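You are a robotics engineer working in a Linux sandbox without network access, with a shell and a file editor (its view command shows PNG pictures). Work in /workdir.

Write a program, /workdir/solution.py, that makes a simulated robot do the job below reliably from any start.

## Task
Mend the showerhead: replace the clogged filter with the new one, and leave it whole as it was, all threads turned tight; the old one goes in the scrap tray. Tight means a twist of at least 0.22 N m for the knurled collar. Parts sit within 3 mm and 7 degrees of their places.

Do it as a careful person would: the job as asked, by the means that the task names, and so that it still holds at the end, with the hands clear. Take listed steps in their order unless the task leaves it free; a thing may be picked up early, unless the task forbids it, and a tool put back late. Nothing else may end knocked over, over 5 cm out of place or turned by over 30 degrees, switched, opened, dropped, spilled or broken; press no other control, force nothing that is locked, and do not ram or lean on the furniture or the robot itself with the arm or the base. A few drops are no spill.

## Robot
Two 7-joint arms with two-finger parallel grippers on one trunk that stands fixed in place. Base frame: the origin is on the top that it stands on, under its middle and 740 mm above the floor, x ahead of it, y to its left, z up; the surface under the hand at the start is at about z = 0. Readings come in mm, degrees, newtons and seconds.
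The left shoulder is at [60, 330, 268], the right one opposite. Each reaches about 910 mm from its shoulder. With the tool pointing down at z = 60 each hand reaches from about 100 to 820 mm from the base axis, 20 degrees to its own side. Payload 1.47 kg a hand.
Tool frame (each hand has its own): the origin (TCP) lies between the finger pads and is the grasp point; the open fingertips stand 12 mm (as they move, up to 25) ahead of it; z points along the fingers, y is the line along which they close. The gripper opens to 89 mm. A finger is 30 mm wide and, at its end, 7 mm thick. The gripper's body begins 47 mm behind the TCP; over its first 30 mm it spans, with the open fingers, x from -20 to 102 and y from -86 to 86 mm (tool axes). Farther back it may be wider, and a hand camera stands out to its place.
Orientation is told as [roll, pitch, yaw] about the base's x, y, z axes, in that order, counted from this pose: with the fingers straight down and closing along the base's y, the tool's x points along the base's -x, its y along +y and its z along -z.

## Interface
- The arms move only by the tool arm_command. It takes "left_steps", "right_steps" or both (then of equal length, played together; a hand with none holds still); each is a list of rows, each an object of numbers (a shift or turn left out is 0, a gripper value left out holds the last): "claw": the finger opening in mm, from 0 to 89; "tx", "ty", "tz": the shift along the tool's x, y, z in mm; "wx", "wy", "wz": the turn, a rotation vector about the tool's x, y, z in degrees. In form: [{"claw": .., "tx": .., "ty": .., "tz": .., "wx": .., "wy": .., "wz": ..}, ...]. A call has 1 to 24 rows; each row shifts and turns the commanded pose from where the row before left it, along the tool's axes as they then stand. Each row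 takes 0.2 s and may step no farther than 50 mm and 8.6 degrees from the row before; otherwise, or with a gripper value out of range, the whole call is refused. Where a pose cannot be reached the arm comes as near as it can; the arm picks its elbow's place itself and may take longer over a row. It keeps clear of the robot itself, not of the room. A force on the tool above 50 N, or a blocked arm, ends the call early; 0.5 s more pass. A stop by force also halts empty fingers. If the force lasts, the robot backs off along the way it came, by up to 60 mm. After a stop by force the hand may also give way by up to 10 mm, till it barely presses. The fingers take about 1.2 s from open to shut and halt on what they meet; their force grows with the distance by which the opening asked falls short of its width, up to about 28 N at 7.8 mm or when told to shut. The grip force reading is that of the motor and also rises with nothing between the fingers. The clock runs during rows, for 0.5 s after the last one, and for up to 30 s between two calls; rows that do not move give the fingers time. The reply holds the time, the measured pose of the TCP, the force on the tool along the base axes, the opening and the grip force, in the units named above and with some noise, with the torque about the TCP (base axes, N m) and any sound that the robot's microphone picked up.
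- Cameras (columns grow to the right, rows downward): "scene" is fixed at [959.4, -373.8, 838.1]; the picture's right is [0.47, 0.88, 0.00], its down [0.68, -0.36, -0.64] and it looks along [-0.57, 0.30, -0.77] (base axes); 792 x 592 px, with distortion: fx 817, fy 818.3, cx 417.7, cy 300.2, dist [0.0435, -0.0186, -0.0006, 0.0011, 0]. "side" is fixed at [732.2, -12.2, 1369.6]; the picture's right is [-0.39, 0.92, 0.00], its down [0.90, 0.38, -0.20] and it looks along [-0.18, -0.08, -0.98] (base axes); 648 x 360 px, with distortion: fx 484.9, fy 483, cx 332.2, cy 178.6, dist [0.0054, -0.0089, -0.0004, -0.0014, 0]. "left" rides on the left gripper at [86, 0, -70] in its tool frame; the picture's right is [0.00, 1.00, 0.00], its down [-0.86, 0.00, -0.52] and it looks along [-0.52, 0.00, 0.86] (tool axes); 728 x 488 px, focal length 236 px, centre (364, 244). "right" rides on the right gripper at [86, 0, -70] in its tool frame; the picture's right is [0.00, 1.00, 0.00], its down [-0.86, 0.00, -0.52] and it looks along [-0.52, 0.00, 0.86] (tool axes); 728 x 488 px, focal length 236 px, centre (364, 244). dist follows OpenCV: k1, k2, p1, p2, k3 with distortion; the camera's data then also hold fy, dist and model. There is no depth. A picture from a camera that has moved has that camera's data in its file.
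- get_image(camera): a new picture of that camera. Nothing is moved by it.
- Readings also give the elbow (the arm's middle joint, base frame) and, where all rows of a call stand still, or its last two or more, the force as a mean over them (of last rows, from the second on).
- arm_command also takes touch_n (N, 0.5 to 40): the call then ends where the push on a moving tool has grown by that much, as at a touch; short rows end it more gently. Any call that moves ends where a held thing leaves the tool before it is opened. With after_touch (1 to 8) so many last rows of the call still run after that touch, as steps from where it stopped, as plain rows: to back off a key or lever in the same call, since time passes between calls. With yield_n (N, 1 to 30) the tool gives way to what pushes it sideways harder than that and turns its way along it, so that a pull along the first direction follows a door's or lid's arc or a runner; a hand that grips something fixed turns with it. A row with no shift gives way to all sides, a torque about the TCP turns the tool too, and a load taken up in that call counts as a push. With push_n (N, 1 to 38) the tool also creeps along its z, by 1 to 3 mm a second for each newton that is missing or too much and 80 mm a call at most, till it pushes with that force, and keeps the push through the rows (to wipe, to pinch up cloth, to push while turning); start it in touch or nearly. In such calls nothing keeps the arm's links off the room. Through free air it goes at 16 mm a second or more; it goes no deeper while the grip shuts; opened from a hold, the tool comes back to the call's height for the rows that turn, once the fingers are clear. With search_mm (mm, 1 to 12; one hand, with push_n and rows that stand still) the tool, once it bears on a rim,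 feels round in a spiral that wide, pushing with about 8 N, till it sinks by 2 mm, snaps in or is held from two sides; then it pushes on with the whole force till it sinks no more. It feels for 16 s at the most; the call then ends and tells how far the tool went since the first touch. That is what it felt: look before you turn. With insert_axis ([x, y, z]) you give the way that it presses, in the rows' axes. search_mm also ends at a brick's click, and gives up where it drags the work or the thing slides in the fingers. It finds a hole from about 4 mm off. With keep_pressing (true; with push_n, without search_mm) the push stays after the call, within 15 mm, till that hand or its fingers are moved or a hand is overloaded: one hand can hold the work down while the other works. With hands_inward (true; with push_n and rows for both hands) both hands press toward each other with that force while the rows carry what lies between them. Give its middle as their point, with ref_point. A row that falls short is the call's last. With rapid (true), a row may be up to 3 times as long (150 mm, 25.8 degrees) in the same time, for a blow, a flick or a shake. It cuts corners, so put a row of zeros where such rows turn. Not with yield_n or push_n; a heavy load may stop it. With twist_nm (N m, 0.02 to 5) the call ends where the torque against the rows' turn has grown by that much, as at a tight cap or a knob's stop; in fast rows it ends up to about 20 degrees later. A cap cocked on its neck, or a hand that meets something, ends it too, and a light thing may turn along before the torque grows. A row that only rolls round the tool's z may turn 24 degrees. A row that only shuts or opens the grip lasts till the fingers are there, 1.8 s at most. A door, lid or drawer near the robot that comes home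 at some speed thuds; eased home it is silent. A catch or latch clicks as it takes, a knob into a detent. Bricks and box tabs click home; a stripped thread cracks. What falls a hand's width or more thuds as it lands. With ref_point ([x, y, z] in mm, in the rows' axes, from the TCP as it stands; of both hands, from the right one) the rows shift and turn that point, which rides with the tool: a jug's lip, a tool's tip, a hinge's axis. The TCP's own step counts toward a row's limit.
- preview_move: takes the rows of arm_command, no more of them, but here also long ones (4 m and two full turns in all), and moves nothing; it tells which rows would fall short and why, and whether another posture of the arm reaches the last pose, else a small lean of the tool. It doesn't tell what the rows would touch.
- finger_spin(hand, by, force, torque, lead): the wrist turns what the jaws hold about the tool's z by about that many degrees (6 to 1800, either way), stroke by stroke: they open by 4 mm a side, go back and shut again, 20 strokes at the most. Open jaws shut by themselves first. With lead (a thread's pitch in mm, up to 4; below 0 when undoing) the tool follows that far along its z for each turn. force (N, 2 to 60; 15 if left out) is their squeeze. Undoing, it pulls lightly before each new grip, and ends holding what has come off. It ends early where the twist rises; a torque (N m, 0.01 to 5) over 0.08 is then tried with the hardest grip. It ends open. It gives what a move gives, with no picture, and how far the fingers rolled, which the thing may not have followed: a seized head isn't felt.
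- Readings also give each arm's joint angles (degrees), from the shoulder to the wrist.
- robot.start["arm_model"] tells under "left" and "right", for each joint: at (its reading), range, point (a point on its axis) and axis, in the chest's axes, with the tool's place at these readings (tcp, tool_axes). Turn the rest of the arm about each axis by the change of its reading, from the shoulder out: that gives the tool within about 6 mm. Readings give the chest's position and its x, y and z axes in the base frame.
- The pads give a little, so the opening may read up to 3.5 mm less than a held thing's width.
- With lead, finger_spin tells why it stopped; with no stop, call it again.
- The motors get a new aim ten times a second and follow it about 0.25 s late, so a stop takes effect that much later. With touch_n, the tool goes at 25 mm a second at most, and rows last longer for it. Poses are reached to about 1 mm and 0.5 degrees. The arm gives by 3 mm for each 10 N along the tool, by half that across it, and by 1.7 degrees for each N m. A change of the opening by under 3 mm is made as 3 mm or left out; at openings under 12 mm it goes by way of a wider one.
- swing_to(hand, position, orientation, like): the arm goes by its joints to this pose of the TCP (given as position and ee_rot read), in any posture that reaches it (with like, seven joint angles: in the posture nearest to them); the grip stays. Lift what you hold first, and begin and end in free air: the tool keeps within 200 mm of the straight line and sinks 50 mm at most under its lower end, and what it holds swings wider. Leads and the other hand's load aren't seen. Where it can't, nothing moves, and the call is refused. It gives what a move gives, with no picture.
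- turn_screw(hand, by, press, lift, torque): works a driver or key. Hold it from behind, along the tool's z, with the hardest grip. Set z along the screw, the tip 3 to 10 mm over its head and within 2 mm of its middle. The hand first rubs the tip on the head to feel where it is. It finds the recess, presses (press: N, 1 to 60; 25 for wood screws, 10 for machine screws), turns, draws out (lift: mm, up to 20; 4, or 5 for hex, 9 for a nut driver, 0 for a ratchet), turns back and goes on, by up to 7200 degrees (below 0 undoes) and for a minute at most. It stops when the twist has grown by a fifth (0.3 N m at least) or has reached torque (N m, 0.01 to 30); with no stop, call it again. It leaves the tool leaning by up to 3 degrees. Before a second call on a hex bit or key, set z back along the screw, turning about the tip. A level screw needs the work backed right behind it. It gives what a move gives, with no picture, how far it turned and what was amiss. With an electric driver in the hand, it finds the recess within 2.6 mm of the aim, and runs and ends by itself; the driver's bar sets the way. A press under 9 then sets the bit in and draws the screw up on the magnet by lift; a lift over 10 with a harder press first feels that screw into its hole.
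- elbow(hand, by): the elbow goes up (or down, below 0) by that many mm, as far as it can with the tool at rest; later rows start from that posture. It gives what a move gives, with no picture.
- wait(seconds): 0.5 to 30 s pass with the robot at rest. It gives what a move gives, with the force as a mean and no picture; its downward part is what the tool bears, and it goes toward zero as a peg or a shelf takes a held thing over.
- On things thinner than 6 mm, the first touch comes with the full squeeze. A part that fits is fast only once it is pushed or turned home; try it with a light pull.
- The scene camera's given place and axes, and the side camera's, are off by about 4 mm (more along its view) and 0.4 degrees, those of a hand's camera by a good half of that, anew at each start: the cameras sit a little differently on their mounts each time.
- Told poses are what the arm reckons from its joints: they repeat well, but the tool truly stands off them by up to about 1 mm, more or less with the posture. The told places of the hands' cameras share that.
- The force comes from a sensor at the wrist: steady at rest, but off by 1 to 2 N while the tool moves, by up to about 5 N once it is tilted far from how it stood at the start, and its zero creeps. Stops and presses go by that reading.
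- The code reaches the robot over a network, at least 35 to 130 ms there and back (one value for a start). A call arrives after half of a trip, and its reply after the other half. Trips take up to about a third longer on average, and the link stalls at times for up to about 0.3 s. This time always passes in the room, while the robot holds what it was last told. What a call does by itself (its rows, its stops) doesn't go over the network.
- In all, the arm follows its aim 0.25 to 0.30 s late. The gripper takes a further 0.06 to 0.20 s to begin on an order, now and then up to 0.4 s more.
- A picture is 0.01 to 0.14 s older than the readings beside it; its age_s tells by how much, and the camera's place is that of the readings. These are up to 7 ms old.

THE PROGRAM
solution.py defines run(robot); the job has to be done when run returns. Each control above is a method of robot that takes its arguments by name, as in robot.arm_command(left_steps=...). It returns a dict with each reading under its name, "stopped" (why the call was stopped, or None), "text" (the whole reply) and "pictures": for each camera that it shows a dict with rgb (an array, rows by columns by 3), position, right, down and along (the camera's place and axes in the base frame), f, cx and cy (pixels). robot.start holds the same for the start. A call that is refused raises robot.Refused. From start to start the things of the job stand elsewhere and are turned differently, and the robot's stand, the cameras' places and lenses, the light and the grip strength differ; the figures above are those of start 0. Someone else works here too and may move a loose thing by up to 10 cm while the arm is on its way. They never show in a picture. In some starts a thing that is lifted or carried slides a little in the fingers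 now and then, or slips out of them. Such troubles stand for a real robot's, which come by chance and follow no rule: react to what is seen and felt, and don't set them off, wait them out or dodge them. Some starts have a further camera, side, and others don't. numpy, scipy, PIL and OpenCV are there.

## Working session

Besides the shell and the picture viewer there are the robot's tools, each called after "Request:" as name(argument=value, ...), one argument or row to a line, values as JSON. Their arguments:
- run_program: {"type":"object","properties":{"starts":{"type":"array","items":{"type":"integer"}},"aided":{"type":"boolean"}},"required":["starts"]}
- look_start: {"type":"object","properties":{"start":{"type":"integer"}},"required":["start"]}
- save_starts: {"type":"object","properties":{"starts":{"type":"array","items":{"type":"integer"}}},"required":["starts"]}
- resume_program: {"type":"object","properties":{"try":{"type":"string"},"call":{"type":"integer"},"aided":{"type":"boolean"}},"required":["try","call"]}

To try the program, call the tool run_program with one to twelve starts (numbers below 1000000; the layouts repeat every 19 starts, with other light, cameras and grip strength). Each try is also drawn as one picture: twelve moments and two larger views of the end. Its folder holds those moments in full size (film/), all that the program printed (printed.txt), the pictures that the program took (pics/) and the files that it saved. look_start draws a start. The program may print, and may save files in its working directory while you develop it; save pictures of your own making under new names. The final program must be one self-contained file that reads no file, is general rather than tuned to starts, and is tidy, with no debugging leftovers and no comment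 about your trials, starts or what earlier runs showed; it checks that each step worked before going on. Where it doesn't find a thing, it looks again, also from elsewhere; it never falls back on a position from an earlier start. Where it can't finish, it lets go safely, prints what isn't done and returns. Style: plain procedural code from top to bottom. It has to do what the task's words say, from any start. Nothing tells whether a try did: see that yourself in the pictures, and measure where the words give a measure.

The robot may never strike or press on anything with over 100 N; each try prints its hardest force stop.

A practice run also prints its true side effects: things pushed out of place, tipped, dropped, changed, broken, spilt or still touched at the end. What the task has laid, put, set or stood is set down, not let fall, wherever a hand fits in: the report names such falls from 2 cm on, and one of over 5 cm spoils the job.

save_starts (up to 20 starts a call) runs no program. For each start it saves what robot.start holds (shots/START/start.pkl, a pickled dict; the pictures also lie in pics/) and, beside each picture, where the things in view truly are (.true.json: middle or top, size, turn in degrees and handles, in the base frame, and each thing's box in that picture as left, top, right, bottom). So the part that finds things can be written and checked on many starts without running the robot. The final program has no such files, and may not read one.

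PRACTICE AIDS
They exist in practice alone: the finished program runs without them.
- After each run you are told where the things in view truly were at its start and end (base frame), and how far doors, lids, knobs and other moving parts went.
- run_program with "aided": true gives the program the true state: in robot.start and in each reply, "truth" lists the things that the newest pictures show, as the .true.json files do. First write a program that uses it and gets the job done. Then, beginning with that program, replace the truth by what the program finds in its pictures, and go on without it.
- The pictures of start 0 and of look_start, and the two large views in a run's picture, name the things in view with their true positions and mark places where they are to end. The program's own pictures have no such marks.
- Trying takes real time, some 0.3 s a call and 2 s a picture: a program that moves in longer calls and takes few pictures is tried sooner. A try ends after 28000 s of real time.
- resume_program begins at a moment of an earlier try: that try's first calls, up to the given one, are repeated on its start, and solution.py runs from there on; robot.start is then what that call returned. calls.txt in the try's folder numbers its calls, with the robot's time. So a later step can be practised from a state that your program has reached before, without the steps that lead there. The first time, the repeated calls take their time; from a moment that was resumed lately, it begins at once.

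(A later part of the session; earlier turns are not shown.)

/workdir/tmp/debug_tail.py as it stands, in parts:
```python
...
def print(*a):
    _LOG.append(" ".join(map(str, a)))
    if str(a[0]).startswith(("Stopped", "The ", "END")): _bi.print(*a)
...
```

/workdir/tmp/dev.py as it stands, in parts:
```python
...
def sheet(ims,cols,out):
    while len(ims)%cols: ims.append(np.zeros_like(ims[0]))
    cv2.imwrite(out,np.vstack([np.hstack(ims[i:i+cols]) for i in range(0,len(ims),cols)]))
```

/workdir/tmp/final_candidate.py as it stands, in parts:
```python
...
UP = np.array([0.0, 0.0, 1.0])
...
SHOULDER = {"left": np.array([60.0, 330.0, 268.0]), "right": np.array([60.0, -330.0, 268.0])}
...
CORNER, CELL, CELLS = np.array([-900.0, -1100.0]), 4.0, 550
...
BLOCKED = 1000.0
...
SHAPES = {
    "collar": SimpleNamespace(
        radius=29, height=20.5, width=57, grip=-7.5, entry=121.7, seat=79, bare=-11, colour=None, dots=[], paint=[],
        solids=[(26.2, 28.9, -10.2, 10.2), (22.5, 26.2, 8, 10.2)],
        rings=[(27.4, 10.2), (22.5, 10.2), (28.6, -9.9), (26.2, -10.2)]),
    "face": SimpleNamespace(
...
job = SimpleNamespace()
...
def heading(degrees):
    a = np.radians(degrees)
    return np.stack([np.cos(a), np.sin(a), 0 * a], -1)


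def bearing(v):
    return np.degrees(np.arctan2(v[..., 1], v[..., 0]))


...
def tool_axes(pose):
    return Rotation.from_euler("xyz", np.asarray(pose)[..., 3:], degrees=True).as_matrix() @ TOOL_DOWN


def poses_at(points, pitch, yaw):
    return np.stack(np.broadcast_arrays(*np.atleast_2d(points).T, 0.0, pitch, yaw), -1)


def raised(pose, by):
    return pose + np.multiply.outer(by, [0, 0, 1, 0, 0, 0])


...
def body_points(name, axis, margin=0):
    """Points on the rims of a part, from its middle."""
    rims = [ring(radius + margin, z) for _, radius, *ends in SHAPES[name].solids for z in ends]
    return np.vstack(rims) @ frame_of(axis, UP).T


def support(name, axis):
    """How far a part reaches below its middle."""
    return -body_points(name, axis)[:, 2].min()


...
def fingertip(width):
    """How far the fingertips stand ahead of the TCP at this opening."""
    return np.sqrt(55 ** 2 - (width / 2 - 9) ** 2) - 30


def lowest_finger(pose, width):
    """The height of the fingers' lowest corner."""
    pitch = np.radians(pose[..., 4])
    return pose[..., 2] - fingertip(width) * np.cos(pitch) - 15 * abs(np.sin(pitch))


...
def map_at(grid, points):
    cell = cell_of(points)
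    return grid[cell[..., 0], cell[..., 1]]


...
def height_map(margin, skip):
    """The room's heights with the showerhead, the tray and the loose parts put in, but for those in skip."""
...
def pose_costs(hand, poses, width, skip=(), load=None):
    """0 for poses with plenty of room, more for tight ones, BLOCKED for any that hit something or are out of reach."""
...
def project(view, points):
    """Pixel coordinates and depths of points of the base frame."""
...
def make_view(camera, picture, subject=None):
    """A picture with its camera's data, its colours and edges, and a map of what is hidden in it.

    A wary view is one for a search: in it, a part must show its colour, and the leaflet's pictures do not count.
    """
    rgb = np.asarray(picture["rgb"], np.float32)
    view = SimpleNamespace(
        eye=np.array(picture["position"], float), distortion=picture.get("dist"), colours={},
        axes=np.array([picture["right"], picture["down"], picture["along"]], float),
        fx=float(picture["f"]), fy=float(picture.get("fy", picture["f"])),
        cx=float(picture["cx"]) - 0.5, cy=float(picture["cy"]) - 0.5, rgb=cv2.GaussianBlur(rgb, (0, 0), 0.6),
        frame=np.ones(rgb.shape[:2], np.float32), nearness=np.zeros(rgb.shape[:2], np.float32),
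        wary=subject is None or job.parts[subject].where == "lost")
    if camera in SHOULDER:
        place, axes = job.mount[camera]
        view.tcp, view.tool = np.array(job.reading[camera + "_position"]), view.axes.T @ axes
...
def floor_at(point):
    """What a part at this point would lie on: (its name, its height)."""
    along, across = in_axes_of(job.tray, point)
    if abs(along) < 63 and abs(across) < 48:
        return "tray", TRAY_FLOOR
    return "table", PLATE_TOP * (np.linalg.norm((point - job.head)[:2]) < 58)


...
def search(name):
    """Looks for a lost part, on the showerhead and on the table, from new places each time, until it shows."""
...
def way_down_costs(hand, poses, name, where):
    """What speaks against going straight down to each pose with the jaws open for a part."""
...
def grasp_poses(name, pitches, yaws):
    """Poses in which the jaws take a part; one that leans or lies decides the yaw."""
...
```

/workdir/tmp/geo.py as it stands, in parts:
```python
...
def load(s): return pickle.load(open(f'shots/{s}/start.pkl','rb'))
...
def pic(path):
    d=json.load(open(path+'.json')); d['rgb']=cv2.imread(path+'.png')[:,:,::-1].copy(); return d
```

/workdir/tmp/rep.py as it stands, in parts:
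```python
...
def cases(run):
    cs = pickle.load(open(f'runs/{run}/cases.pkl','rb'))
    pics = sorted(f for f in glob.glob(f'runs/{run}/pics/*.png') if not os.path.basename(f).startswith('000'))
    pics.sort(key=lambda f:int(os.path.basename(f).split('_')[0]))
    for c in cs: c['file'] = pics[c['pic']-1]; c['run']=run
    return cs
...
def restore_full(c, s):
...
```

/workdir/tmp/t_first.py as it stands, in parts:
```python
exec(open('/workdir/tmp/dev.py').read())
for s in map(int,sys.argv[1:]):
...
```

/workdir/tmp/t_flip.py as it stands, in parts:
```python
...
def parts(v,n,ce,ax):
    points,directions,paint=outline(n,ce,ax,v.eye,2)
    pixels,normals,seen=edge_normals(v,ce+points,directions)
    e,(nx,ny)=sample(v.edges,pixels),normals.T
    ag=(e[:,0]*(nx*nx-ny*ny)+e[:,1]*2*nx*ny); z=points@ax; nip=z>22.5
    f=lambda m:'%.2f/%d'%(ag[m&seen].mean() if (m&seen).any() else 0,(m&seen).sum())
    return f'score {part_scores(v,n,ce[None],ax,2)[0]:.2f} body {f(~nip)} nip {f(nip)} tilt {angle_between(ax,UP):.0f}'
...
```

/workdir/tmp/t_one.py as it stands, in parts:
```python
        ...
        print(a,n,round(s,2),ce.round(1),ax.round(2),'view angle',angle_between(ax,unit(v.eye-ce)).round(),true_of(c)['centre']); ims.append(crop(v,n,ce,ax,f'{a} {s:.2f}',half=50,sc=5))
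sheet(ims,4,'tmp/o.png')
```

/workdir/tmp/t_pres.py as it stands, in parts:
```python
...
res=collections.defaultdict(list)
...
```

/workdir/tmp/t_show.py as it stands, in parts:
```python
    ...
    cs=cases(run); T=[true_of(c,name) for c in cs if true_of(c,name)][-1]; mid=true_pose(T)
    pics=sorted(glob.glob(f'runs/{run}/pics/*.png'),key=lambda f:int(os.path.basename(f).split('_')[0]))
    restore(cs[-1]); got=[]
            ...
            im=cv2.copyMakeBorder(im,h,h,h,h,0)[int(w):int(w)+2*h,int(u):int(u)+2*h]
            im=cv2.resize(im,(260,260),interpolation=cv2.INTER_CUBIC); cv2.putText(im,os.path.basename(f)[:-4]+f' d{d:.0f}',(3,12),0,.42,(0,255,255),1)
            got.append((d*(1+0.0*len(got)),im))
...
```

Request:
run_program(
  starts=[200,201,202,203,204,205,206,207,208,209,210,211],
)

```text
start 200: the program ran to its end; ended at 672 s after 352 calls; force stops 0; side effects: none; picture: runs/044_start200/film.png
truly, at the start (base frame, mm): new filter middle [194.0, -194.0, 30.0], turned -49.0 degrees; spray face middle [400.0, -75.0, 96.0], turned 0.0 degrees; knurled collar middle [400.0, -75.0, 79.0], turned 0.0 degrees; scrap tray top [649.0, -135.0, 4.0], turned -5.0 degrees; leaflet middle [347.0, 99.0, 133.0], turned -2.0 degrees; scrap tray middle [649.0, -135.0, 14.0], turned -5.0 degrees
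truly, at the end (base frame, mm): spray face middle [401.0, -75.0, 96.0], turned -2.0 degrees; knurled collar middle [400.0, -75.0, 79.0], turned 104.0 degrees; clogged filter middle [646.0, -138.0, 21.0], turned -42.0 degrees; scrap tray top [649.0, -135.0, 4.0], turned -5.0 degrees; scrap tray middle [649.0, -135.0, 14.0], turned -5.0 degrees; leaflet middle [347.0, 99.0, 133.0], turned -2.0 degrees; tape measure middle [681.0, 295.0, 33.0], turned 87.0 degrees
Trouble: the old filter slipped out of the fingers.
Trouble: the old filter is not where it was expected.
The collar is tightened with 0.44 N m.
The new filter is in, the showerhead is whole and tight, and the clogged filter is in the scrap tray.

start 201: the program ran to its end; ended at 978 s after 532 calls; force stops 0; side effects: shower filter old was dropped, not set down; picture: runs/044_start201/film.png
truly, at the start (base frame, mm): new filter middle [319.0, 69.0, 30.0], turned -45.0 degrees; spray face middle [225.0, 0.0, 96.0], turned -90.0 degrees; knurled collar middle [225.0, 0.0, 79.0], turned -90.0 degrees; scrap tray top [88.0, -162.0, 4.0], turned -123.0 degrees; leaflet middle [532.0, 22.0, 133.0], turned -84.0 degrees; tape measure middle [595.0, -280.0, 33.0], turned -3.0 degrees
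truly, at the end (base frame, mm): spray face middle [225.0, 0.0, 96.0], turned -90.0 degrees; knurled collar middle [225.0, 0.0, 79.0], turned 21.0 degrees; clogged filter middle [74.0, -40.0, 17.0], turned -97.0 degrees; scrap tray top [88.0, -162.0, 4.0], turned -123.0 degrees; leaflet middle [532.0, 22.0, 133.0], turned -84.0 degrees
truly, parts that move: small spray bottle trigger turns from 0 (shut) to 20 (open) degrees: -0 at the start, -0 to -0 on the way, -0 at the end
Trouble: the disc slipped out of the fingers.
Trouble: the right arm was held up: stopped in row 1 (left hand): the held thing left the tool; the commanded pose is now the measured one.
Trouble: the old filter slipped out of the fingers.
Trouble: the old filter cannot be taken where it seems to be.
Trouble: the old filter cannot be taken where it seems to be.
Trouble: the old filter cannot be taken where it seems to be.
The collar is tightened with 0.49 N m.
Stopped: the old filter was not found. Not done: getting the clogged filter into the scrap tray.

start 202: the program ran to its end; ended at 553 s after 297 calls; force stops 0; side effects: none; picture: runs/044_start202/film.png
truly, at the start (base frame, mm): new filter middle [367.0, 342.0, 30.0], turned -140.0 degrees; spray face middle [301.0, 194.0, 96.0], turned -135.0 degrees; knurled collar middle [301.0, 194.0, 79.0], turned -135.0 degrees; scrap tray top [132.0, 78.0, 4.0], turned -137.0 degrees; leaflet middle [485.0, 61.0, 133.0], turned -140.0 degrees
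truly, at the end (base frame, mm): spray face middle [301.0, 194.0, 96.0], turned -155.0 degrees; knurled collar middle [301.0, 194.0, 79.0], turned -26.0 degrees; clogged filter middle [134.0, 81.0, 34.0], turned -135.0 degrees; scrap tray top [132.0, 78.0, 4.0], turned -137.0 degrees; leaflet middle [485.0, 61.0, 133.0], turned -140.0 degrees; tape measure middle [364.0, -265.0, 33.0], turned -48.0 degrees; scrap tray middle [132.0, 78.0, 14.0], turned -137.0 degrees
truly, parts that move: small spray bottle trigger turns from 0 (shut) to 20 (open) degrees: -0 at the start, -0 to -0 on the way, -0 at the end
The collar is tightened with 0.44 N m.
The new filter is in, the showerhead is whole and tight, and the clogged filter is in the scrap tray.

start 203: the program ran to its end; ended at 554 s after 302 calls; force stops 0; side effects: none; picture: runs/044_start203/film.png
truly, at the start (base frame, mm): new filter middle [167.0, -162.0, 30.0], turned -67.0 degrees; spray face middle [500.0, -75.0, 96.0], turned 0.0 degrees; knurled collar middle [500.0, -75.0, 79.0], turned 0.0 degrees; scrap tray top [751.0, -78.0, 4.0], turned 20.0 degrees; leaflet middle [457.0, 165.0, 133.0], turned 13.0 degrees
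truly, at the end (base frame, mm): spray face middle [500.0, -75.0, 96.0], turned 0.0 degrees; knurled collar middle [500.0, -75.0, 79.0], turned 110.0 degrees; clogged filter middle [753.0, -78.0, 34.0], turned 0.0 degrees; scrap tray top [751.0, -78.0, 4.0], turned 20.0 degrees; leaflet middle [457.0, 165.0, 133.0], turned 13.0 degrees; scrap tray middle [751.0, -78.0, 14.0], turned 20.0 degrees; tape measure middle [781.0, 295.0, 33.0], turned 87.0 degrees
The collar is tightened with 0.47 N m.
The new filter is in, the showerhead is whole and tight, and the clogged filter is in the scrap tray.

start 204: the program ran to its end; ended at 565 s after 300 calls; force stops 0; side effects: none; picture: runs/044_start204/film.png
truly, at the start (base frame, mm): new filter middle [272.0, 133.0, 30.0], turned -155.0 degrees; spray face middle [175.0, 50.0, 96.0], turned -90.0 degrees; knurled collar middle [175.0, 50.0, 79.0], turned -90.0 degrees; scrap tray top [172.0, -130.0, 4.0], turned -58.0 degrees; leaflet middle [492.0, 64.0, 133.0], turned -89.0 degrees; tape measure middle [545.0, -230.0, 33.0], turned -3.0 degrees; scrap tray middle [172.0, -130.0, 14.0], turned -58.0 degrees; small spray bottle trigger middle [596.0, -461.0, 180.0], turned to -0.0 degrees (shut 0.0, open 20.0)
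truly, at the end (base frame, mm): spray face middle [176.0, 50.0, 96.0], turned -92.0 degrees; knurled collar middle [175.0, 50.0, 79.0], turned -8.0 degrees; clogged filter middle [170.0, -131.0, 34.0], turned -90.0 degrees; scrap tray top [172.0, -130.0, 4.0], turned -58.0 degrees; leaflet middle [492.0, 64.0, 133.0], turned -89.0 degrees; scrap tray middle [172.0, -130.0, 14.0], turned -58.0 degrees; tape measure middle [545.0, -230.0, 33.0], turned -3.0 degrees
truly, parts that move: small spray bottle trigger turns from 0 (shut) to 20 (open) degrees: -0 at the start, -0 to -0 on the way, -0 at the end
The collar is tightened with 0.68 N m.
The new filter is in, the showerhead is whole and tight, and the clogged filter is in the scrap tray.

start 205: the program ran to its end; ended at 555 s after 296 calls; force stops 0; side effects: none; picture: runs/044_start205/film.png
truly, at the start (base frame, mm): new filter middle [94.0, -16.0, 30.0], turned 52.0 degrees; spray face middle [275.0, -250.0, 96.0], turned -90.0 degrees; knurled collar middle [275.0, -250.0, 79.0], turned -90.0 degrees; scrap tray top [237.0, -547.0, 4.0], turned -103.0 degrees; leaflet middle [573.0, -241.0, 133.0], turned -91.0 degrees; scrap tray middle [237.0, -547.0, 14.0], turned -103.0 degrees; tape measure middle [645.0, -530.0, 33.0], turned -3.0 degrees
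truly, at the end (base frame, mm): spray face middle [276.0, -250.0, 96.0], turned -90.0 degrees; knurled collar middle [275.0, -250.0, 79.0], turned 22.0 degrees; clogged filter middle [237.0, -548.0, 34.0], turned -90.0 degrees; scrap tray top [237.0, -547.0, 4.0], turned -103.0 degrees; leaflet middle [573.0, -241.0, 133.0], turned -91.0 degrees
The collar is tightened with 0.57 N m.
The new filter is in, the showerhead is whole and tight, and the clogged filter is in the scrap tray.

start 206: the program ran to its end; ended at 620 s after 323 calls; force stops 0; side effects: none; picture: runs/044_start206/film.png
truly, at the start (base frame, mm): new filter middle [355.0, -132.0, 30.0], turned -26.0 degrees; spray face middle [550.0, -25.0, 96.0], turned 0.0 degrees; knurled collar middle [550.0, -25.0, 79.0], turned 0.0 degrees; scrap tray top [820.0, 81.0, 4.0], turned 8.0 degrees; leaflet middle [475.0, 190.0, 133.0], turned 17.0 degrees
truly, at the end (base frame, mm): spray face middle [550.0, -26.0, 96.0], turned 0.0 degrees; knurled collar middle [550.0, -25.0, 79.0], turned 110.0 degrees; clogged filter middle [833.0, 85.0, 34.0], turned -4.0 degrees; scrap tray top [820.0, 82.0, 4.0], turned 8.0 degrees; leaflet middle [475.0, 190.0, 133.0], turned 17.0 degrees
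truly, parts that move: small spray bottle trigger turns from 0 (shut) to 20 (open) degrees: -0 at the start, -0 to -0 on the way, -0 at the end
Trouble: the disc slipped out of the fingers.
The collar is tightened with 0.47 N m.
The new filter is in, the showerhead is whole and tight, and the clogged filter is in the scrap tray.

start 207: the program ran to its end; ended at 587 s after 316 calls; force stops 0; side effects: none; picture: runs/044_start207/film.png
truly, at the start (base frame, mm): new filter middle [26.0, 92.0, 30.0], turned 103.0 degrees; spray face middle [175.0, 150.0, 96.0], turned -90.0 degrees; knurled collar middle [175.0, 150.0, 79.0], turned -90.0 degrees; scrap tray top [143.0, -60.0, 4.0], turned -72.0 degrees; leaflet middle [495.0, 202.0, 133.0], turned -83.0 degrees; tape measure middle [545.0, -130.0, 33.0], turned -3.0 degrees; small spray bottle trigger middle [595.0, -361.0, 180.0], turned to -0.0 degrees (shut 0.0, open 20.0); scrap tray middle [143.0, -60.0, 14.0], turned -72.0 degrees
truly, at the end (base frame, mm): spray face middle [176.0, 150.0, 96.0], turned -90.0 degrees; knurled collar middle [175.0, 150.0, 79.0], turned 22.0 degrees; clogged filter middle [147.0, -62.0, 34.0], turned -90.0 degrees; scrap tray top [143.0, -60.0, 4.0], turned -72.0 degrees; scrap tray middle [143.0, -60.0, 14.0], turned -72.0 degrees; leaflet middle [495.0, 202.0, 133.0], turned -83.0 degrees; tape measure middle [545.0, -130.0, 33.0], turned -3.0 degrees
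truly, parts that move: small spray bottle trigger turns from 0 (shut) to 20 (open) degrees: -0 at the start, -0 to -0 on the way, -0 at the end
Trouble: the disc was not between the jaws.
The collar is tightened with 0.44 N m.
The new filter is in, the showerhead is whole and tight, and the clogged filter is in the scrap tray.

start 208: the program ran to its end; ended at 542 s after 291 calls; force stops 0; side effects: none; picture: runs/044_start208/film.png
truly, at the start (base frame, mm): new filter middle [366.0, -291.0, 30.0], turned 143.0 degrees; spray face middle [400.0, -75.0, 96.0], turned 0.0 degrees; knurled collar middle [400.0, -75.0, 79.0], turned 0.0 degrees; scrap tray top [697.0, 47.0, 4.0], turned -12.0 degrees; leaflet middle [376.0, 107.0, 133.0], turned 0.0 degrees; scrap tray middle [697.0, 47.0, 14.0], turned -12.0 degrees; tape measure middle [681.0, 295.0, 33.0], turned 87.0 degrees
truly, at the end (base frame, mm): spray face middle [401.0, -75.0, 96.0], turned 0.0 degrees; knurled collar middle [400.0, -75.0, 79.0], turned 105.0 degrees; clogged filter middle [696.0, 46.0, 34.0], turned 0.0 degrees; scrap tray top [697.0, 47.0, 4.0], turned -12.0 degrees; leaflet middle [376.0, 107.0, 133.0], turned 0.0 degrees; scrap tray middle [697.0, 47.0, 14.0], turned -12.0 degrees; tape measure middle [681.0, 295.0, 33.0], turned 87.0 degrees
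The collar is tightened with 0.48 N m.
The new filter is in, the showerhead is whole and tight, and the clogged filter is in the scrap tray.

start 209: the program ran to its end; ended at 559 s after 287 calls; force stops 0; side effects: none; picture: runs/044_start209/film.png
truly, at the start (base frame, mm): new filter middle [269.0, -78.0, 30.0], turned 75.0 degrees; spray face middle [400.0, -75.0, 96.0], turned 0.0 degrees; knurled collar middle [400.0, -75.0, 79.0], turned 0.0 degrees; scrap tray top [696.0, -2.0, 4.0], turned -7.0 degrees; leaflet middle [284.0, 122.0, 133.0], turned 6.0 degrees
truly, at the end (base frame, mm): spray face middle [401.0, -75.0, 96.0], turned 0.0 degrees; knurled collar middle [400.0, -75.0, 79.0], turned 105.0 degrees; clogged filter middle [701.0, -4.0, 34.0], turned 0.0 degrees; scrap tray top [696.0, -2.0, 4.0], turned -7.0 degrees; tape measure middle [681.0, 295.0, 33.0], turned 87.0 degrees; scrap tray middle [696.0, -2.0, 14.0], turned -7.0 degrees; leaflet middle [284.0, 122.0, 133.0], turned 6.0 degrees
The collar is tightened with 0.43 N m.
The new filter is in, the showerhead is whole and tight, and the clogged filter is in the scrap tray.

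start 210: the program ran to its end; ended at 929 s after 507 calls; force stops 0; side effects: none; picture: runs/044_start210/film.png
truly, at the start (base frame, mm): new filter middle [209.0, -17.0, 30.0], turned 151.0 degrees; spray face middle [275.0, -250.0, 96.0], turned -90.0 degrees; knurled collar middle [275.0, -250.0, 79.0], turned -90.0 degrees; scrap tray top [257.0, -485.0, 4.0], turned -116.0 degrees; scrap tray middle [257.0, -485.0, 14.0], turned -116.0 degrees; leaflet middle [527.0, -234.0, 133.0], turned -87.0 degrees; tape measure middle [645.0, -530.0, 33.0], turned -3.0 degrees; small spray bottle trigger middle [695.0, -761.0, 180.0], turned to -0.0 degrees (shut 0.0, open 20.0)
truly, at the end (base frame, mm): spray face middle [275.0, -251.0, 96.0], turned -28.0 degrees; knurled collar middle [275.0, -250.0, 79.0], turned 65.0 degrees; clogged filter middle [271.0, -462.0, 34.0], turned -89.0 degrees; scrap tray top [257.0, -485.0, 4.0], turned -116.0 degrees; leaflet middle [527.0, -234.0, 133.0], turned -87.0 degrees
truly, parts that move: small spray bottle trigger turns from 0 (shut) to 20 (open) degrees: -0 at the start, -0 to -0 on the way, -0 at the end
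Trouble: the face slipped out of the fingers.
Trouble: the face slipped out of the fingers.
Trouble: the collar slipped out of the fingers.
Trouble: the collar slipped out of the fingers.
Trouble: the collar slipped out of the fingers.
The collar is tightened with 0.49 N m.
The new filter is in, the showerhead is whole and tight, and the clogged filter is in the scrap tray.

start 211: the program ran to its end; ended at 540 s after 286 calls; force stops 0; side effects: none; picture: runs/044_start211/film.png
truly, at the start (base frame, mm): new filter middle [378.0, -42.0, 30.0], turned 43.0 degrees; spray face middle [500.0, -75.0, 96.0], turned 0.0 degrees; knurled collar middle [500.0, -75.0, 79.0], turned 0.0 degrees; scrap tray top [705.0, -99.0, 4.0], turned 22.0 degrees; leaflet middle [508.0, 167.0, 133.0], turned 7.0 degrees; scrap tray middle [705.0, -99.0, 14.0], turned 22.0 degrees
truly, at the end (base frame, mm): spray face middle [500.0, -75.0, 96.0], turned 0.0 degrees; knurled collar middle [500.0, -75.0, 79.0], turned 107.0 degrees; clogged filter middle [711.0, -101.0, 34.0], turned 0.0 degrees; scrap tray top [705.0, -99.0, 4.0], turned 22.0 degrees; leaflet middle [508.0, 167.0, 133.0], turned 7.0 degrees; scrap tray middle [705.0, -99.0, 14.0], turned 22.0 degrees
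The collar is tightened with 0.59 N m.
The new filter is in, the showerhead is whole and tight, and the clogged filter is in the scrap tray.
```

```bash
cd /workdir; cat > tmp/t_crop.py <<'E'
exec(open('/workdir/tmp/dev.py').read())
run=sys.argv[1]; mid=np.array(list(map(float,sys.argv[2].split(',')))); R=float(sys.argv[3]) if len(sys.argv)>3 else 110
pics=sorted(glob.glob(f'runs/{run}/pics/*.png'),key=lambda f:int(os.path.basename(f).split('_')[0])); got=[]
for f in pics[::-1][:90]:
    p=geo.pic(f[:-4]); v=SimpleNamespace(eye=np.array(p['position']),axes=np.array([p['right'],p['down'],p['along']]),distortion=p.get('dist'),fx=p['f'],fy=p.get('fy',p['f']),cx=p['cx'],cy=p['cy'])
    (u,w),d=project(v,mid); h=int(R*v.fx/d); im=np.asarray(p['rgb'],np.uint8)[...,::-1]
    if d>20 and 10<u<im.shape[1]-10 and 10<w<im.shape[0]-10:
        im=cv2.copyMakeBorder(im,h,h,h,h,0)[int(w):int(w)+2*h,int(u):int(u)+2*h]
        im=cv2.resize(im,(330,330),interpolation=cv2.INTER_CUBIC); cv2.putText(im,os.path.basename(f)[:-4]+f' d{d:.0f}',(3,12),0,.42,(0,255,255),1); got.append((d,im))
got.sort(key=lambda g:g[0]); sheet([g[1] for g in got[:3]]+[got[-1][1]],4,'tmp/o.png')
E
python3 tmp/t_crop.py 044_start201 74,-40,17; grep -c . runs/044_start201/calls.txt
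```

```text
532
```

View /workdir/tmp/o.png

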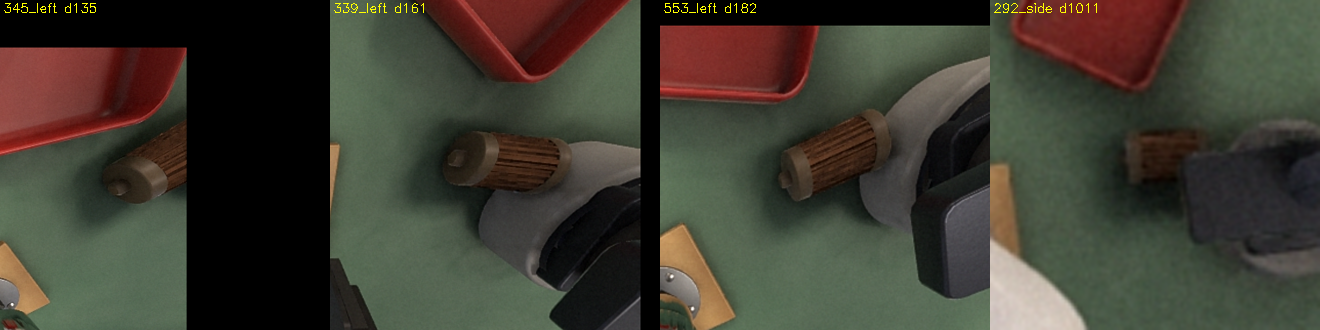

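```bash
cd /workdir; ls shots | tr '\n' ' '; cat > tmp/mc0.py <<'E'
exec(open('/workdir/tmp/rep.py').read())
RUNS={}
for r in sorted(glob.glob('runs/04[23]_*')): RUNS[int(r.split('start')[1])%19]=r[5:]
def setup(L):
    run=RUNS[L]; cs=cases(run); c=[c for c in cs if c['subject']=='new filter'][0]
    restore_full(c,L); job.doubt=0
    y=re.search(r'hand \w+ \[ *(-?\d+)\. +(-?\d+)\.',open(f'runs/{run}/log.txt').read()); job.yaws=np.array([float(y[1]),float(y[2])])
    job.parts['new filter'].where='lost'
    return c
def samples(name,rng,n):
    "half free positions, half rolled against something"
    H=height_map(3,(name,)); x,y=job.cells.transpose(2,0,1)
    solid=(H>16)&~((x>-112)&(x<75)&(abs(y)<34)&(np.hypot(x,y)>50))
    solid|=np.linalg.norm(job.cells-job.head[:2],axis=-1)<58
    D=CELL*cv2.distanceTransform((~solid).astype(np.uint8),cv2.DIST_L2,5)+3
    out=[]
    while len(out)<n:
        p=job.head+np.r_[rng.normal(0,110,2),0]; ax=heading(rng.uniform(0,360)) if 'filter' in name else UP
        ends=lambda p:np.array([p+s*ax*(1 if 'filter' in name else 0) for s in(-14,0,14)])
        ok=lambda p:map_at(D,ends(p)).min()>SHAPES[name].radius and map_at(job.inside,p)>20
        if not ok(p) or floor_at(p)[0]=='tray': continue
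        if 'filter' in name and len(out)%2:
            d=np.cross(ax,UP); k=0
            while ok(p+2*d) and k<150: p=p+2*d; k+=1
            if k==150 or map_at(job.inside,p)<30: continue
        out.append((p+support(name,ax)*UP,ax))
    return out
E
cat > tmp/mc1.py <<'E'
exec(open('/workdir/tmp/mc0.py').read())
rng=np.random.default_rng(int(sys.argv[1])); bad=[]; tot={}
for L in sorted(RUNS)[int(sys.argv[1])::2]:
    setup(L)
    for name,n in(('new filter',16),('face',8),('collar',6),('disc',4)):
        p=job.parts[name]; keep=copy.deepcopy(p); p.where='lost'
        for c,ax in samples(name,rng,n):
            p.where,p.centre,p.axis='table',c,ax; ok=False
            for p.by_ends in (False,True)[:1+(abs(ax[2])<.4)]:
                for hand in SHOULDER:
                    if not ok:
                        poses=np.vstack([grasp_poses(name,pitch,np.arange(0,360,15. if ax[2]>.9 else 180)) for pitch in (0,15,-15,30,-30,45,-40,55)])
                        ok=way_down_costs(hand,poses,name,'table').min()<BLOCKED
            tot.setdefault(name,[]).append(ok)
            if not ok: bad.append((L,name,c,ax))
        job.parts[name]=keep
print({k:(len(v)-sum(v),len(v)) for k,v in tot.items()})
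for b in bad: print(b[0],b[1],b[2].round(),round(float(bearing(b[3]))))
pickle.dump(bad,open(f'tmp/bad{sys.argv[1]}.pkl','wb'))
E
(timeout 560 python3 tmp/mc1.py 0 > tmp/mc_0.txt 2>&1 &  timeout 560 python3 tmp/mc1.py 1 > tmp/mc_1.txt 2>&1; wait); cat tmp/mc_0.txt tmp/mc_1.txt
```

```text
0 1 10 100 101 102 103 104 105 106 107 108 109 11 110 111 112 113 114 115 116 117 118 119 12 13 14 15 16 17 18 2 3 4 5 6 7 8 9 {'new filter': (np.int64(56), 160), 'face': (np.int64(5), 80), 'collar': (np.int64(4), 60), 'disc': (np.int64(11), 40)}
0 new filter [281.  10.  17.] -165
0 new filter [526.  52.  17.] -77
0 new filter [270.   4.  17.] 162
0 new filter [  64. -260.   17.] -26
0 new filter [312.   4.  17.] -139
0 new filter [608.  13.  17.] 66
2 new filter [ 504. -149.   17.] 171
2 new filter [407.  42.  17.] -149
2 new filter [364.  39.  17.] -150
2 new filter [ 56. -47.  17.] -89
2 new filter [339.  29.  17.] -117
2 new filter [ 531. -241.   17.] -159
2 disc [505.  46.   4.] 0
4 new filter [152.  26.  17.] 82
4 new filter [122. 265.  17.] 70
4 new filter [344. 191.  17.] -23
4 new filter [123. 281.  17.] -178
4 new filter [148.  43.  17.] 128
4 new filter [231. -75.  17.] -5
4 new filter [225. -37.  17.] 94
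4 new filter [31. 63. 17.] -60
4 face [119. 262.  15.] 0
6 new filter [114. -54.  17.] 171
6 new filter [367.  -0.  17.] 151
6 new filter [-11. 279.  17.] -152
6 collar [ 71. -39.  10.] 0
6 collar [-48.  59.  10.] 0
6 disc [ 70. -12.   4.] 0
6 disc [100. -43.   4.] 0
6 disc [-36. -66.   4.] 0
8 new filter [130. 147.  17.] 97
8 new filter [-191.   50.   17.] -51
8 new filter [   9. -176.   17.] -125
8 new filter [101. -13.  17.] 120
8 new filter [  41. -162.   17.] 158
8 new filter [  86. -181.   17.] 153
8 new filter [ -72. -177.   17.] -69
8 new filter [96. -3. 17.] -52
8 new filter [205.  12.  17.] -178
8 face [  58. -234.   15.] 0
8 face [  76. -226.   15.] 0
8 collar [  55. -214.   10.] 0
8 disc [  81. -422.    4.] 0
8 disc [ 137. -380.    4.] 0
10 new filter [ 329. -212.   17.] 54
10 new filter [ 553. -148.   17.] 25
10 new filter [541. -28.  17.] 141
10 new filter [262. -15.  17.] -139
10 new filter [309. -18.  17.] 132
10 new filter [ 326. -177.   17.] 22
10 face [589. 100.  15.] 0
10 face [464. -26.  15.] 0
10 disc [ 598. -197.    4.] 0
12 new filter [264.  31.  17.] 15
12 new filter [121. 373.  17.] -87
12 new filter [260.  46.  17.] -9
12 new filter [404. 148.  17.] 29
12 new filter [ 45. 253.  17.] -116
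12 collar [ 87. 239.  10.] 0
12 disc [152. 287.   4.] 0
14 new filter [ 87. -36.  17.] 117
14 new filter [222. -70.  17.] -86
14 new filter [  87. -256.   17.] -68
14 new filter [139. 342.  17.] -154
14 disc [38. 67.  4.] 0
16 new filter [486.  58.  17.] 170
16 new filter [737. 127.  17.] 12
16 new filter [516.  79.  17.] -169
16 new filter [861.   3.  17.] 129
16 disc [502.  66.   4.] 0
18 new filter [ 54. -46.  17.] -97
18 new filter [474. -11.  17.] 165
18 new filter [ 327. -193.   17.] 40
18 new filter [290. -11.  17.] -164
18 new filter [ 50. -49.  17.] -111
18 disc [372.  -9.   4.] 0
{'new filter': (np.int64(48), 144), 'face': (np.int64(3), 72), 'collar': (np.int64(3), 54), 'disc': (np.int64(2), 36)}
1 new filter [ 194. -268.   17.] 109
1 new filter [ 115. -278.   17.] -90
1 new filter [ -44. -378.   17.] -165
1 new filter [ 112. -262.   17.] -122
1 new filter [ 405. -239.   17.] 76
1 face [ 182. -305.   15.] 0
1 collar [ 159. -349.   10.] 0
1 collar [  40. -250.   10.] 0
3 new filter [53. 58. 17.] -133
3 new filter [ 75. -15.  17.] -17
3 new filter [142.  77.  17.] 34
3 disc [ 42. 253.   4.] 0
5 new filter [64.  6. 17.] -91
5 new filter [ 288. -154.   17.] 58
5 new filter [ 336. -349.   17.] -20
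5 new filter [ 450. -237.   17.] 78
5 new filter [ 451. -280.   17.] 61
7 new filter [528.   6.  17.] -145
7 new filter [562.   5.  17.] -113
7 new filter [669. 177.  17.] -98
7 new filter [421. -30.  17.] -35
7 new filter [604. -64.  17.] 46
7 new filter [540.   8.  17.] 141
7 new filter [ 371. -102.   17.] 125
7 new filter [406.   2.  17.] -50
7 new filter [621. -97.  17.] 103
7 new filter [579. -26.  17.] 79
7 new filter [601. -66.  17.] 160
9 new filter [240. 125.  17.] -94
9 new filter [128. 166.  17.] -31
9 new filter [131. 161.  17.] -12
9 new filter [223. 172.  17.] -88
11 new filter [ 93. -61.  17.] 35
11 new filter [ 61. -42.  17.] -81
11 new filter [ 436. -141.   17.] 115
11 new filter [ 29. 257.  17.] -142
11 new filter [-10. 281.  17.] -160
13 new filter [ 103. -266.   17.] -72
13 new filter [66. -9. 17.] -109
13 disc [415.  41.   4.] 0
15 new filter [ 211. -292.   17.] 153
15 new filter [ 56. -46.  17.] -90
15 new filter [  1. -73.  17.] -129
15 new filter [ 455. -186.   17.] 136
15 new filter [ 297. -320.   17.] 178
15 new filter [ 461. -273.   17.] 77
17 new filter [103. 264.  17.] 163
17 new filter [112. 190.  17.] 53
17 new filter [467. -59.  17.] 26
17 new filter [ 23. 265.  17.] -177
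17 new filter [-101.   38.   17.] -47
17 new filter [ 6. 70. 17.] -31
17 new filter [118.  23.  17.] 38
17 face [166. 233.  15.] 0
17 face [84. 30. 15.] 0
17 collar [ 99. 216.  10.] 0
```

```bash
cd /workdir; cat > tmp/mc2.py <<'E'
exec(open('/workdir/tmp/mc0.py').read())
k=int(sys.argv[1]); bad=pickle.load(open(f'tmp/bad{k}.pkl','rb')); rng=np.random.default_rng(0); last=None; res=[]
extra={0:[(0,'face',np.array([406.8,-10.7,15.2]),-UP),(18,'new filter',np.array([143,-3.6,17.5]),heading(180))],1:[(11,'new filter',np.array([74,-40,17.5]),heading(-10))]}[k]
def family(name,N,roll):
    p=job.parts[name]; out={}
    yaw=rng.uniform(0,360,N); pitch=rng.uniform(-55,75,N); pts=body_points(name,p.axis)
    P=poses_at(np.tile(p.centre,(N,1)),pitch,yaw); P[:,3]=rng.uniform(-roll,roll,N)
    A=tool_axes(P); ext=np.ptp(A[:,:,1]@pts.T,axis=1)
    return P,A,ext,pts
for L,name,c,ax in extra+bad:
    if L!=last: setup(L); last=L
    p=job.parts[name]; keep=copy.deepcopy(p); p.where,p.centre,p.axis='table',c,ax
    r=[]
    for mode in('down','along','roll','poke'):
        P,A,ext,pts=family(name,1500,25*(mode=='roll')); n=0
        for w in ((0,) if mode=='poke' else (46,58,70,82)):
            m=np.ones(len(P),bool) if mode=='poke' else (ext+8<=w)&(ext+8>w-12)
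            if not m.any(): continue
            Q=P[m].copy(); a=A[m]; top=c[2]+pts[:,2].max()
            back=heading(Q[:,5]); half=(back@pts.T).max(1)
            Q[:,:3]+=back*(rng.uniform(-1,1,len(Q))*(half-8))[:,None]*(1 if w else .4)
            corner=-15*np.clip(Q[:,4]/45,-1,1)
            Q[:,:3]-=(a@np.c_[corner,0*corner,0*corner+fingertip(w)][...,None])[...,0]
            low=lowest_finger(Q,w)-np.abs(a[:,2,1])*(w/2+8)
            Q[:,2]+=(top-2 if mode=='poke' else max(c[2]-5,1))-low
            for hand in SHOULDER:
                co=pose_costs(hand,Q,w,(name,'table')); g=co<BLOCKED
                if g.any():
                    U=Q[g]
                    for f in(.5,1):
                        V=raised(U,75*f) if mode=='down' else U-np.c_[f*70*tool_axes(U)[:,:,2],np.zeros((len(U),3))]
                        U=U[pose_costs(hand,V,w,(name,'table'))<BLOCKED] if len(U) else U
                        if not len(U): break
                    n+=len(U)
        r.append(n)
    res.append((name,r)); job.parts[name]=keep
    if len(res)<=len(extra) or not r[1]: print(L,name,c.round(),round(float(bearing(ax))),r,flush=True)
for name in('new filter','face','collar','disc'):
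    R=np.array([r for n,r in res if n==name]); print(name,len(R),(R>0).sum(0),(R>4).sum(0))
E
(timeout 570 python3 tmp/mc2.py 0 > tmp/mc_0.txt 2>&1 &  timeout 570 python3 tmp/mc2.py 1 > tmp/mc_1.txt 2>&1; wait); cat tmp/mc_0.txt tmp/mc_1.txt
```

```text
0 face [407. -11.  15.] -180 [51, 55, 101, 246]
18 new filter [143.  -4.  18.] 180 [4, 5, 57, 383]
0 new filter [  64. -260.   17.] -26 [0, 0, 0, 0]
6 new filter [-11. 279.  17.] -152 [0, 0, 1, 1]
6 collar [ 71. -39.  10.] 0 [0, 0, 0, 0]
6 collar [-48.  59.  10.] 0 [1, 0, 3, 4]
6 disc [ 70. -12.   4.] 0 [0, 0, 0, 0]
6 disc [100. -43.   4.] 0 [0, 0, 8, 1]
8 disc [ 137. -380.    4.] 0 [0, 0, 7, 0]
10 face [589. 100.  15.] 0 [1, 0, 0, 0]
12 new filter [121. 373.  17.] -87 [0, 0, 0, 0]
12 new filter [ 45. 253.  17.] -116 [0, 0, 0, 0]
14 new filter [  87. -256.   17.] -68 [0, 0, 0, 0]
16 new filter [861.   3.  17.] 129 [0, 0, 1, 24]
18 disc [372.  -9.   4.] 0 [0, 0, 0, 0]
new filter 57 [50 51 53 51] [44 46 49 49]
face 6 [6 5 5 5] [3 4 4 4]
collar 4 [3 2 3 3] [0 2 2 1]
disc 11 [6 7 9 7] [4 5 7 6]
11 new filter [ 74. -40.  18.] -10 [24, 13, 41, 1]
1 new filter [ 115. -278.   17.] -90 [0, 0, 0, 0]
1 collar [  40. -250.   10.] 0 [0, 0, 0, 0]
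3 disc [ 42. 253.   4.] 0 [0, 0, 0, 0]
7 new filter [669. 177.  17.] -98 [2, 0, 0, 3]
11 new filter [ 29. 257.  17.] -142 [0, 0, 0, 0]
11 new filter [-10. 281.  17.] -160 [0, 0, 0, 0]
15 new filter [ 211. -292.   17.] 153 [0, 0, 31, 138]
17 new filter [103. 264.  17.] 163 [0, 0, 0, 0]
17 new filter [ 23. 265.  17.] -177 [0, 0, 0, 0]
17 new filter [-101.   38.   17.] -47 [1, 0, 0, 0]
17 face [166. 233.  15.] 0 [0, 0, 0, 0]
17 face [84. 30. 15.] 0 [0, 0, 3, 12]
new filter 49 [41 41 42 38] [37 37 40 35]
face 3 [1 1 2 2] [1 1 1 2]
collar 3 [2 2 2 2] [2 2 2 2]
disc 2 [0 1 1 1] [0 0 1 1]
```

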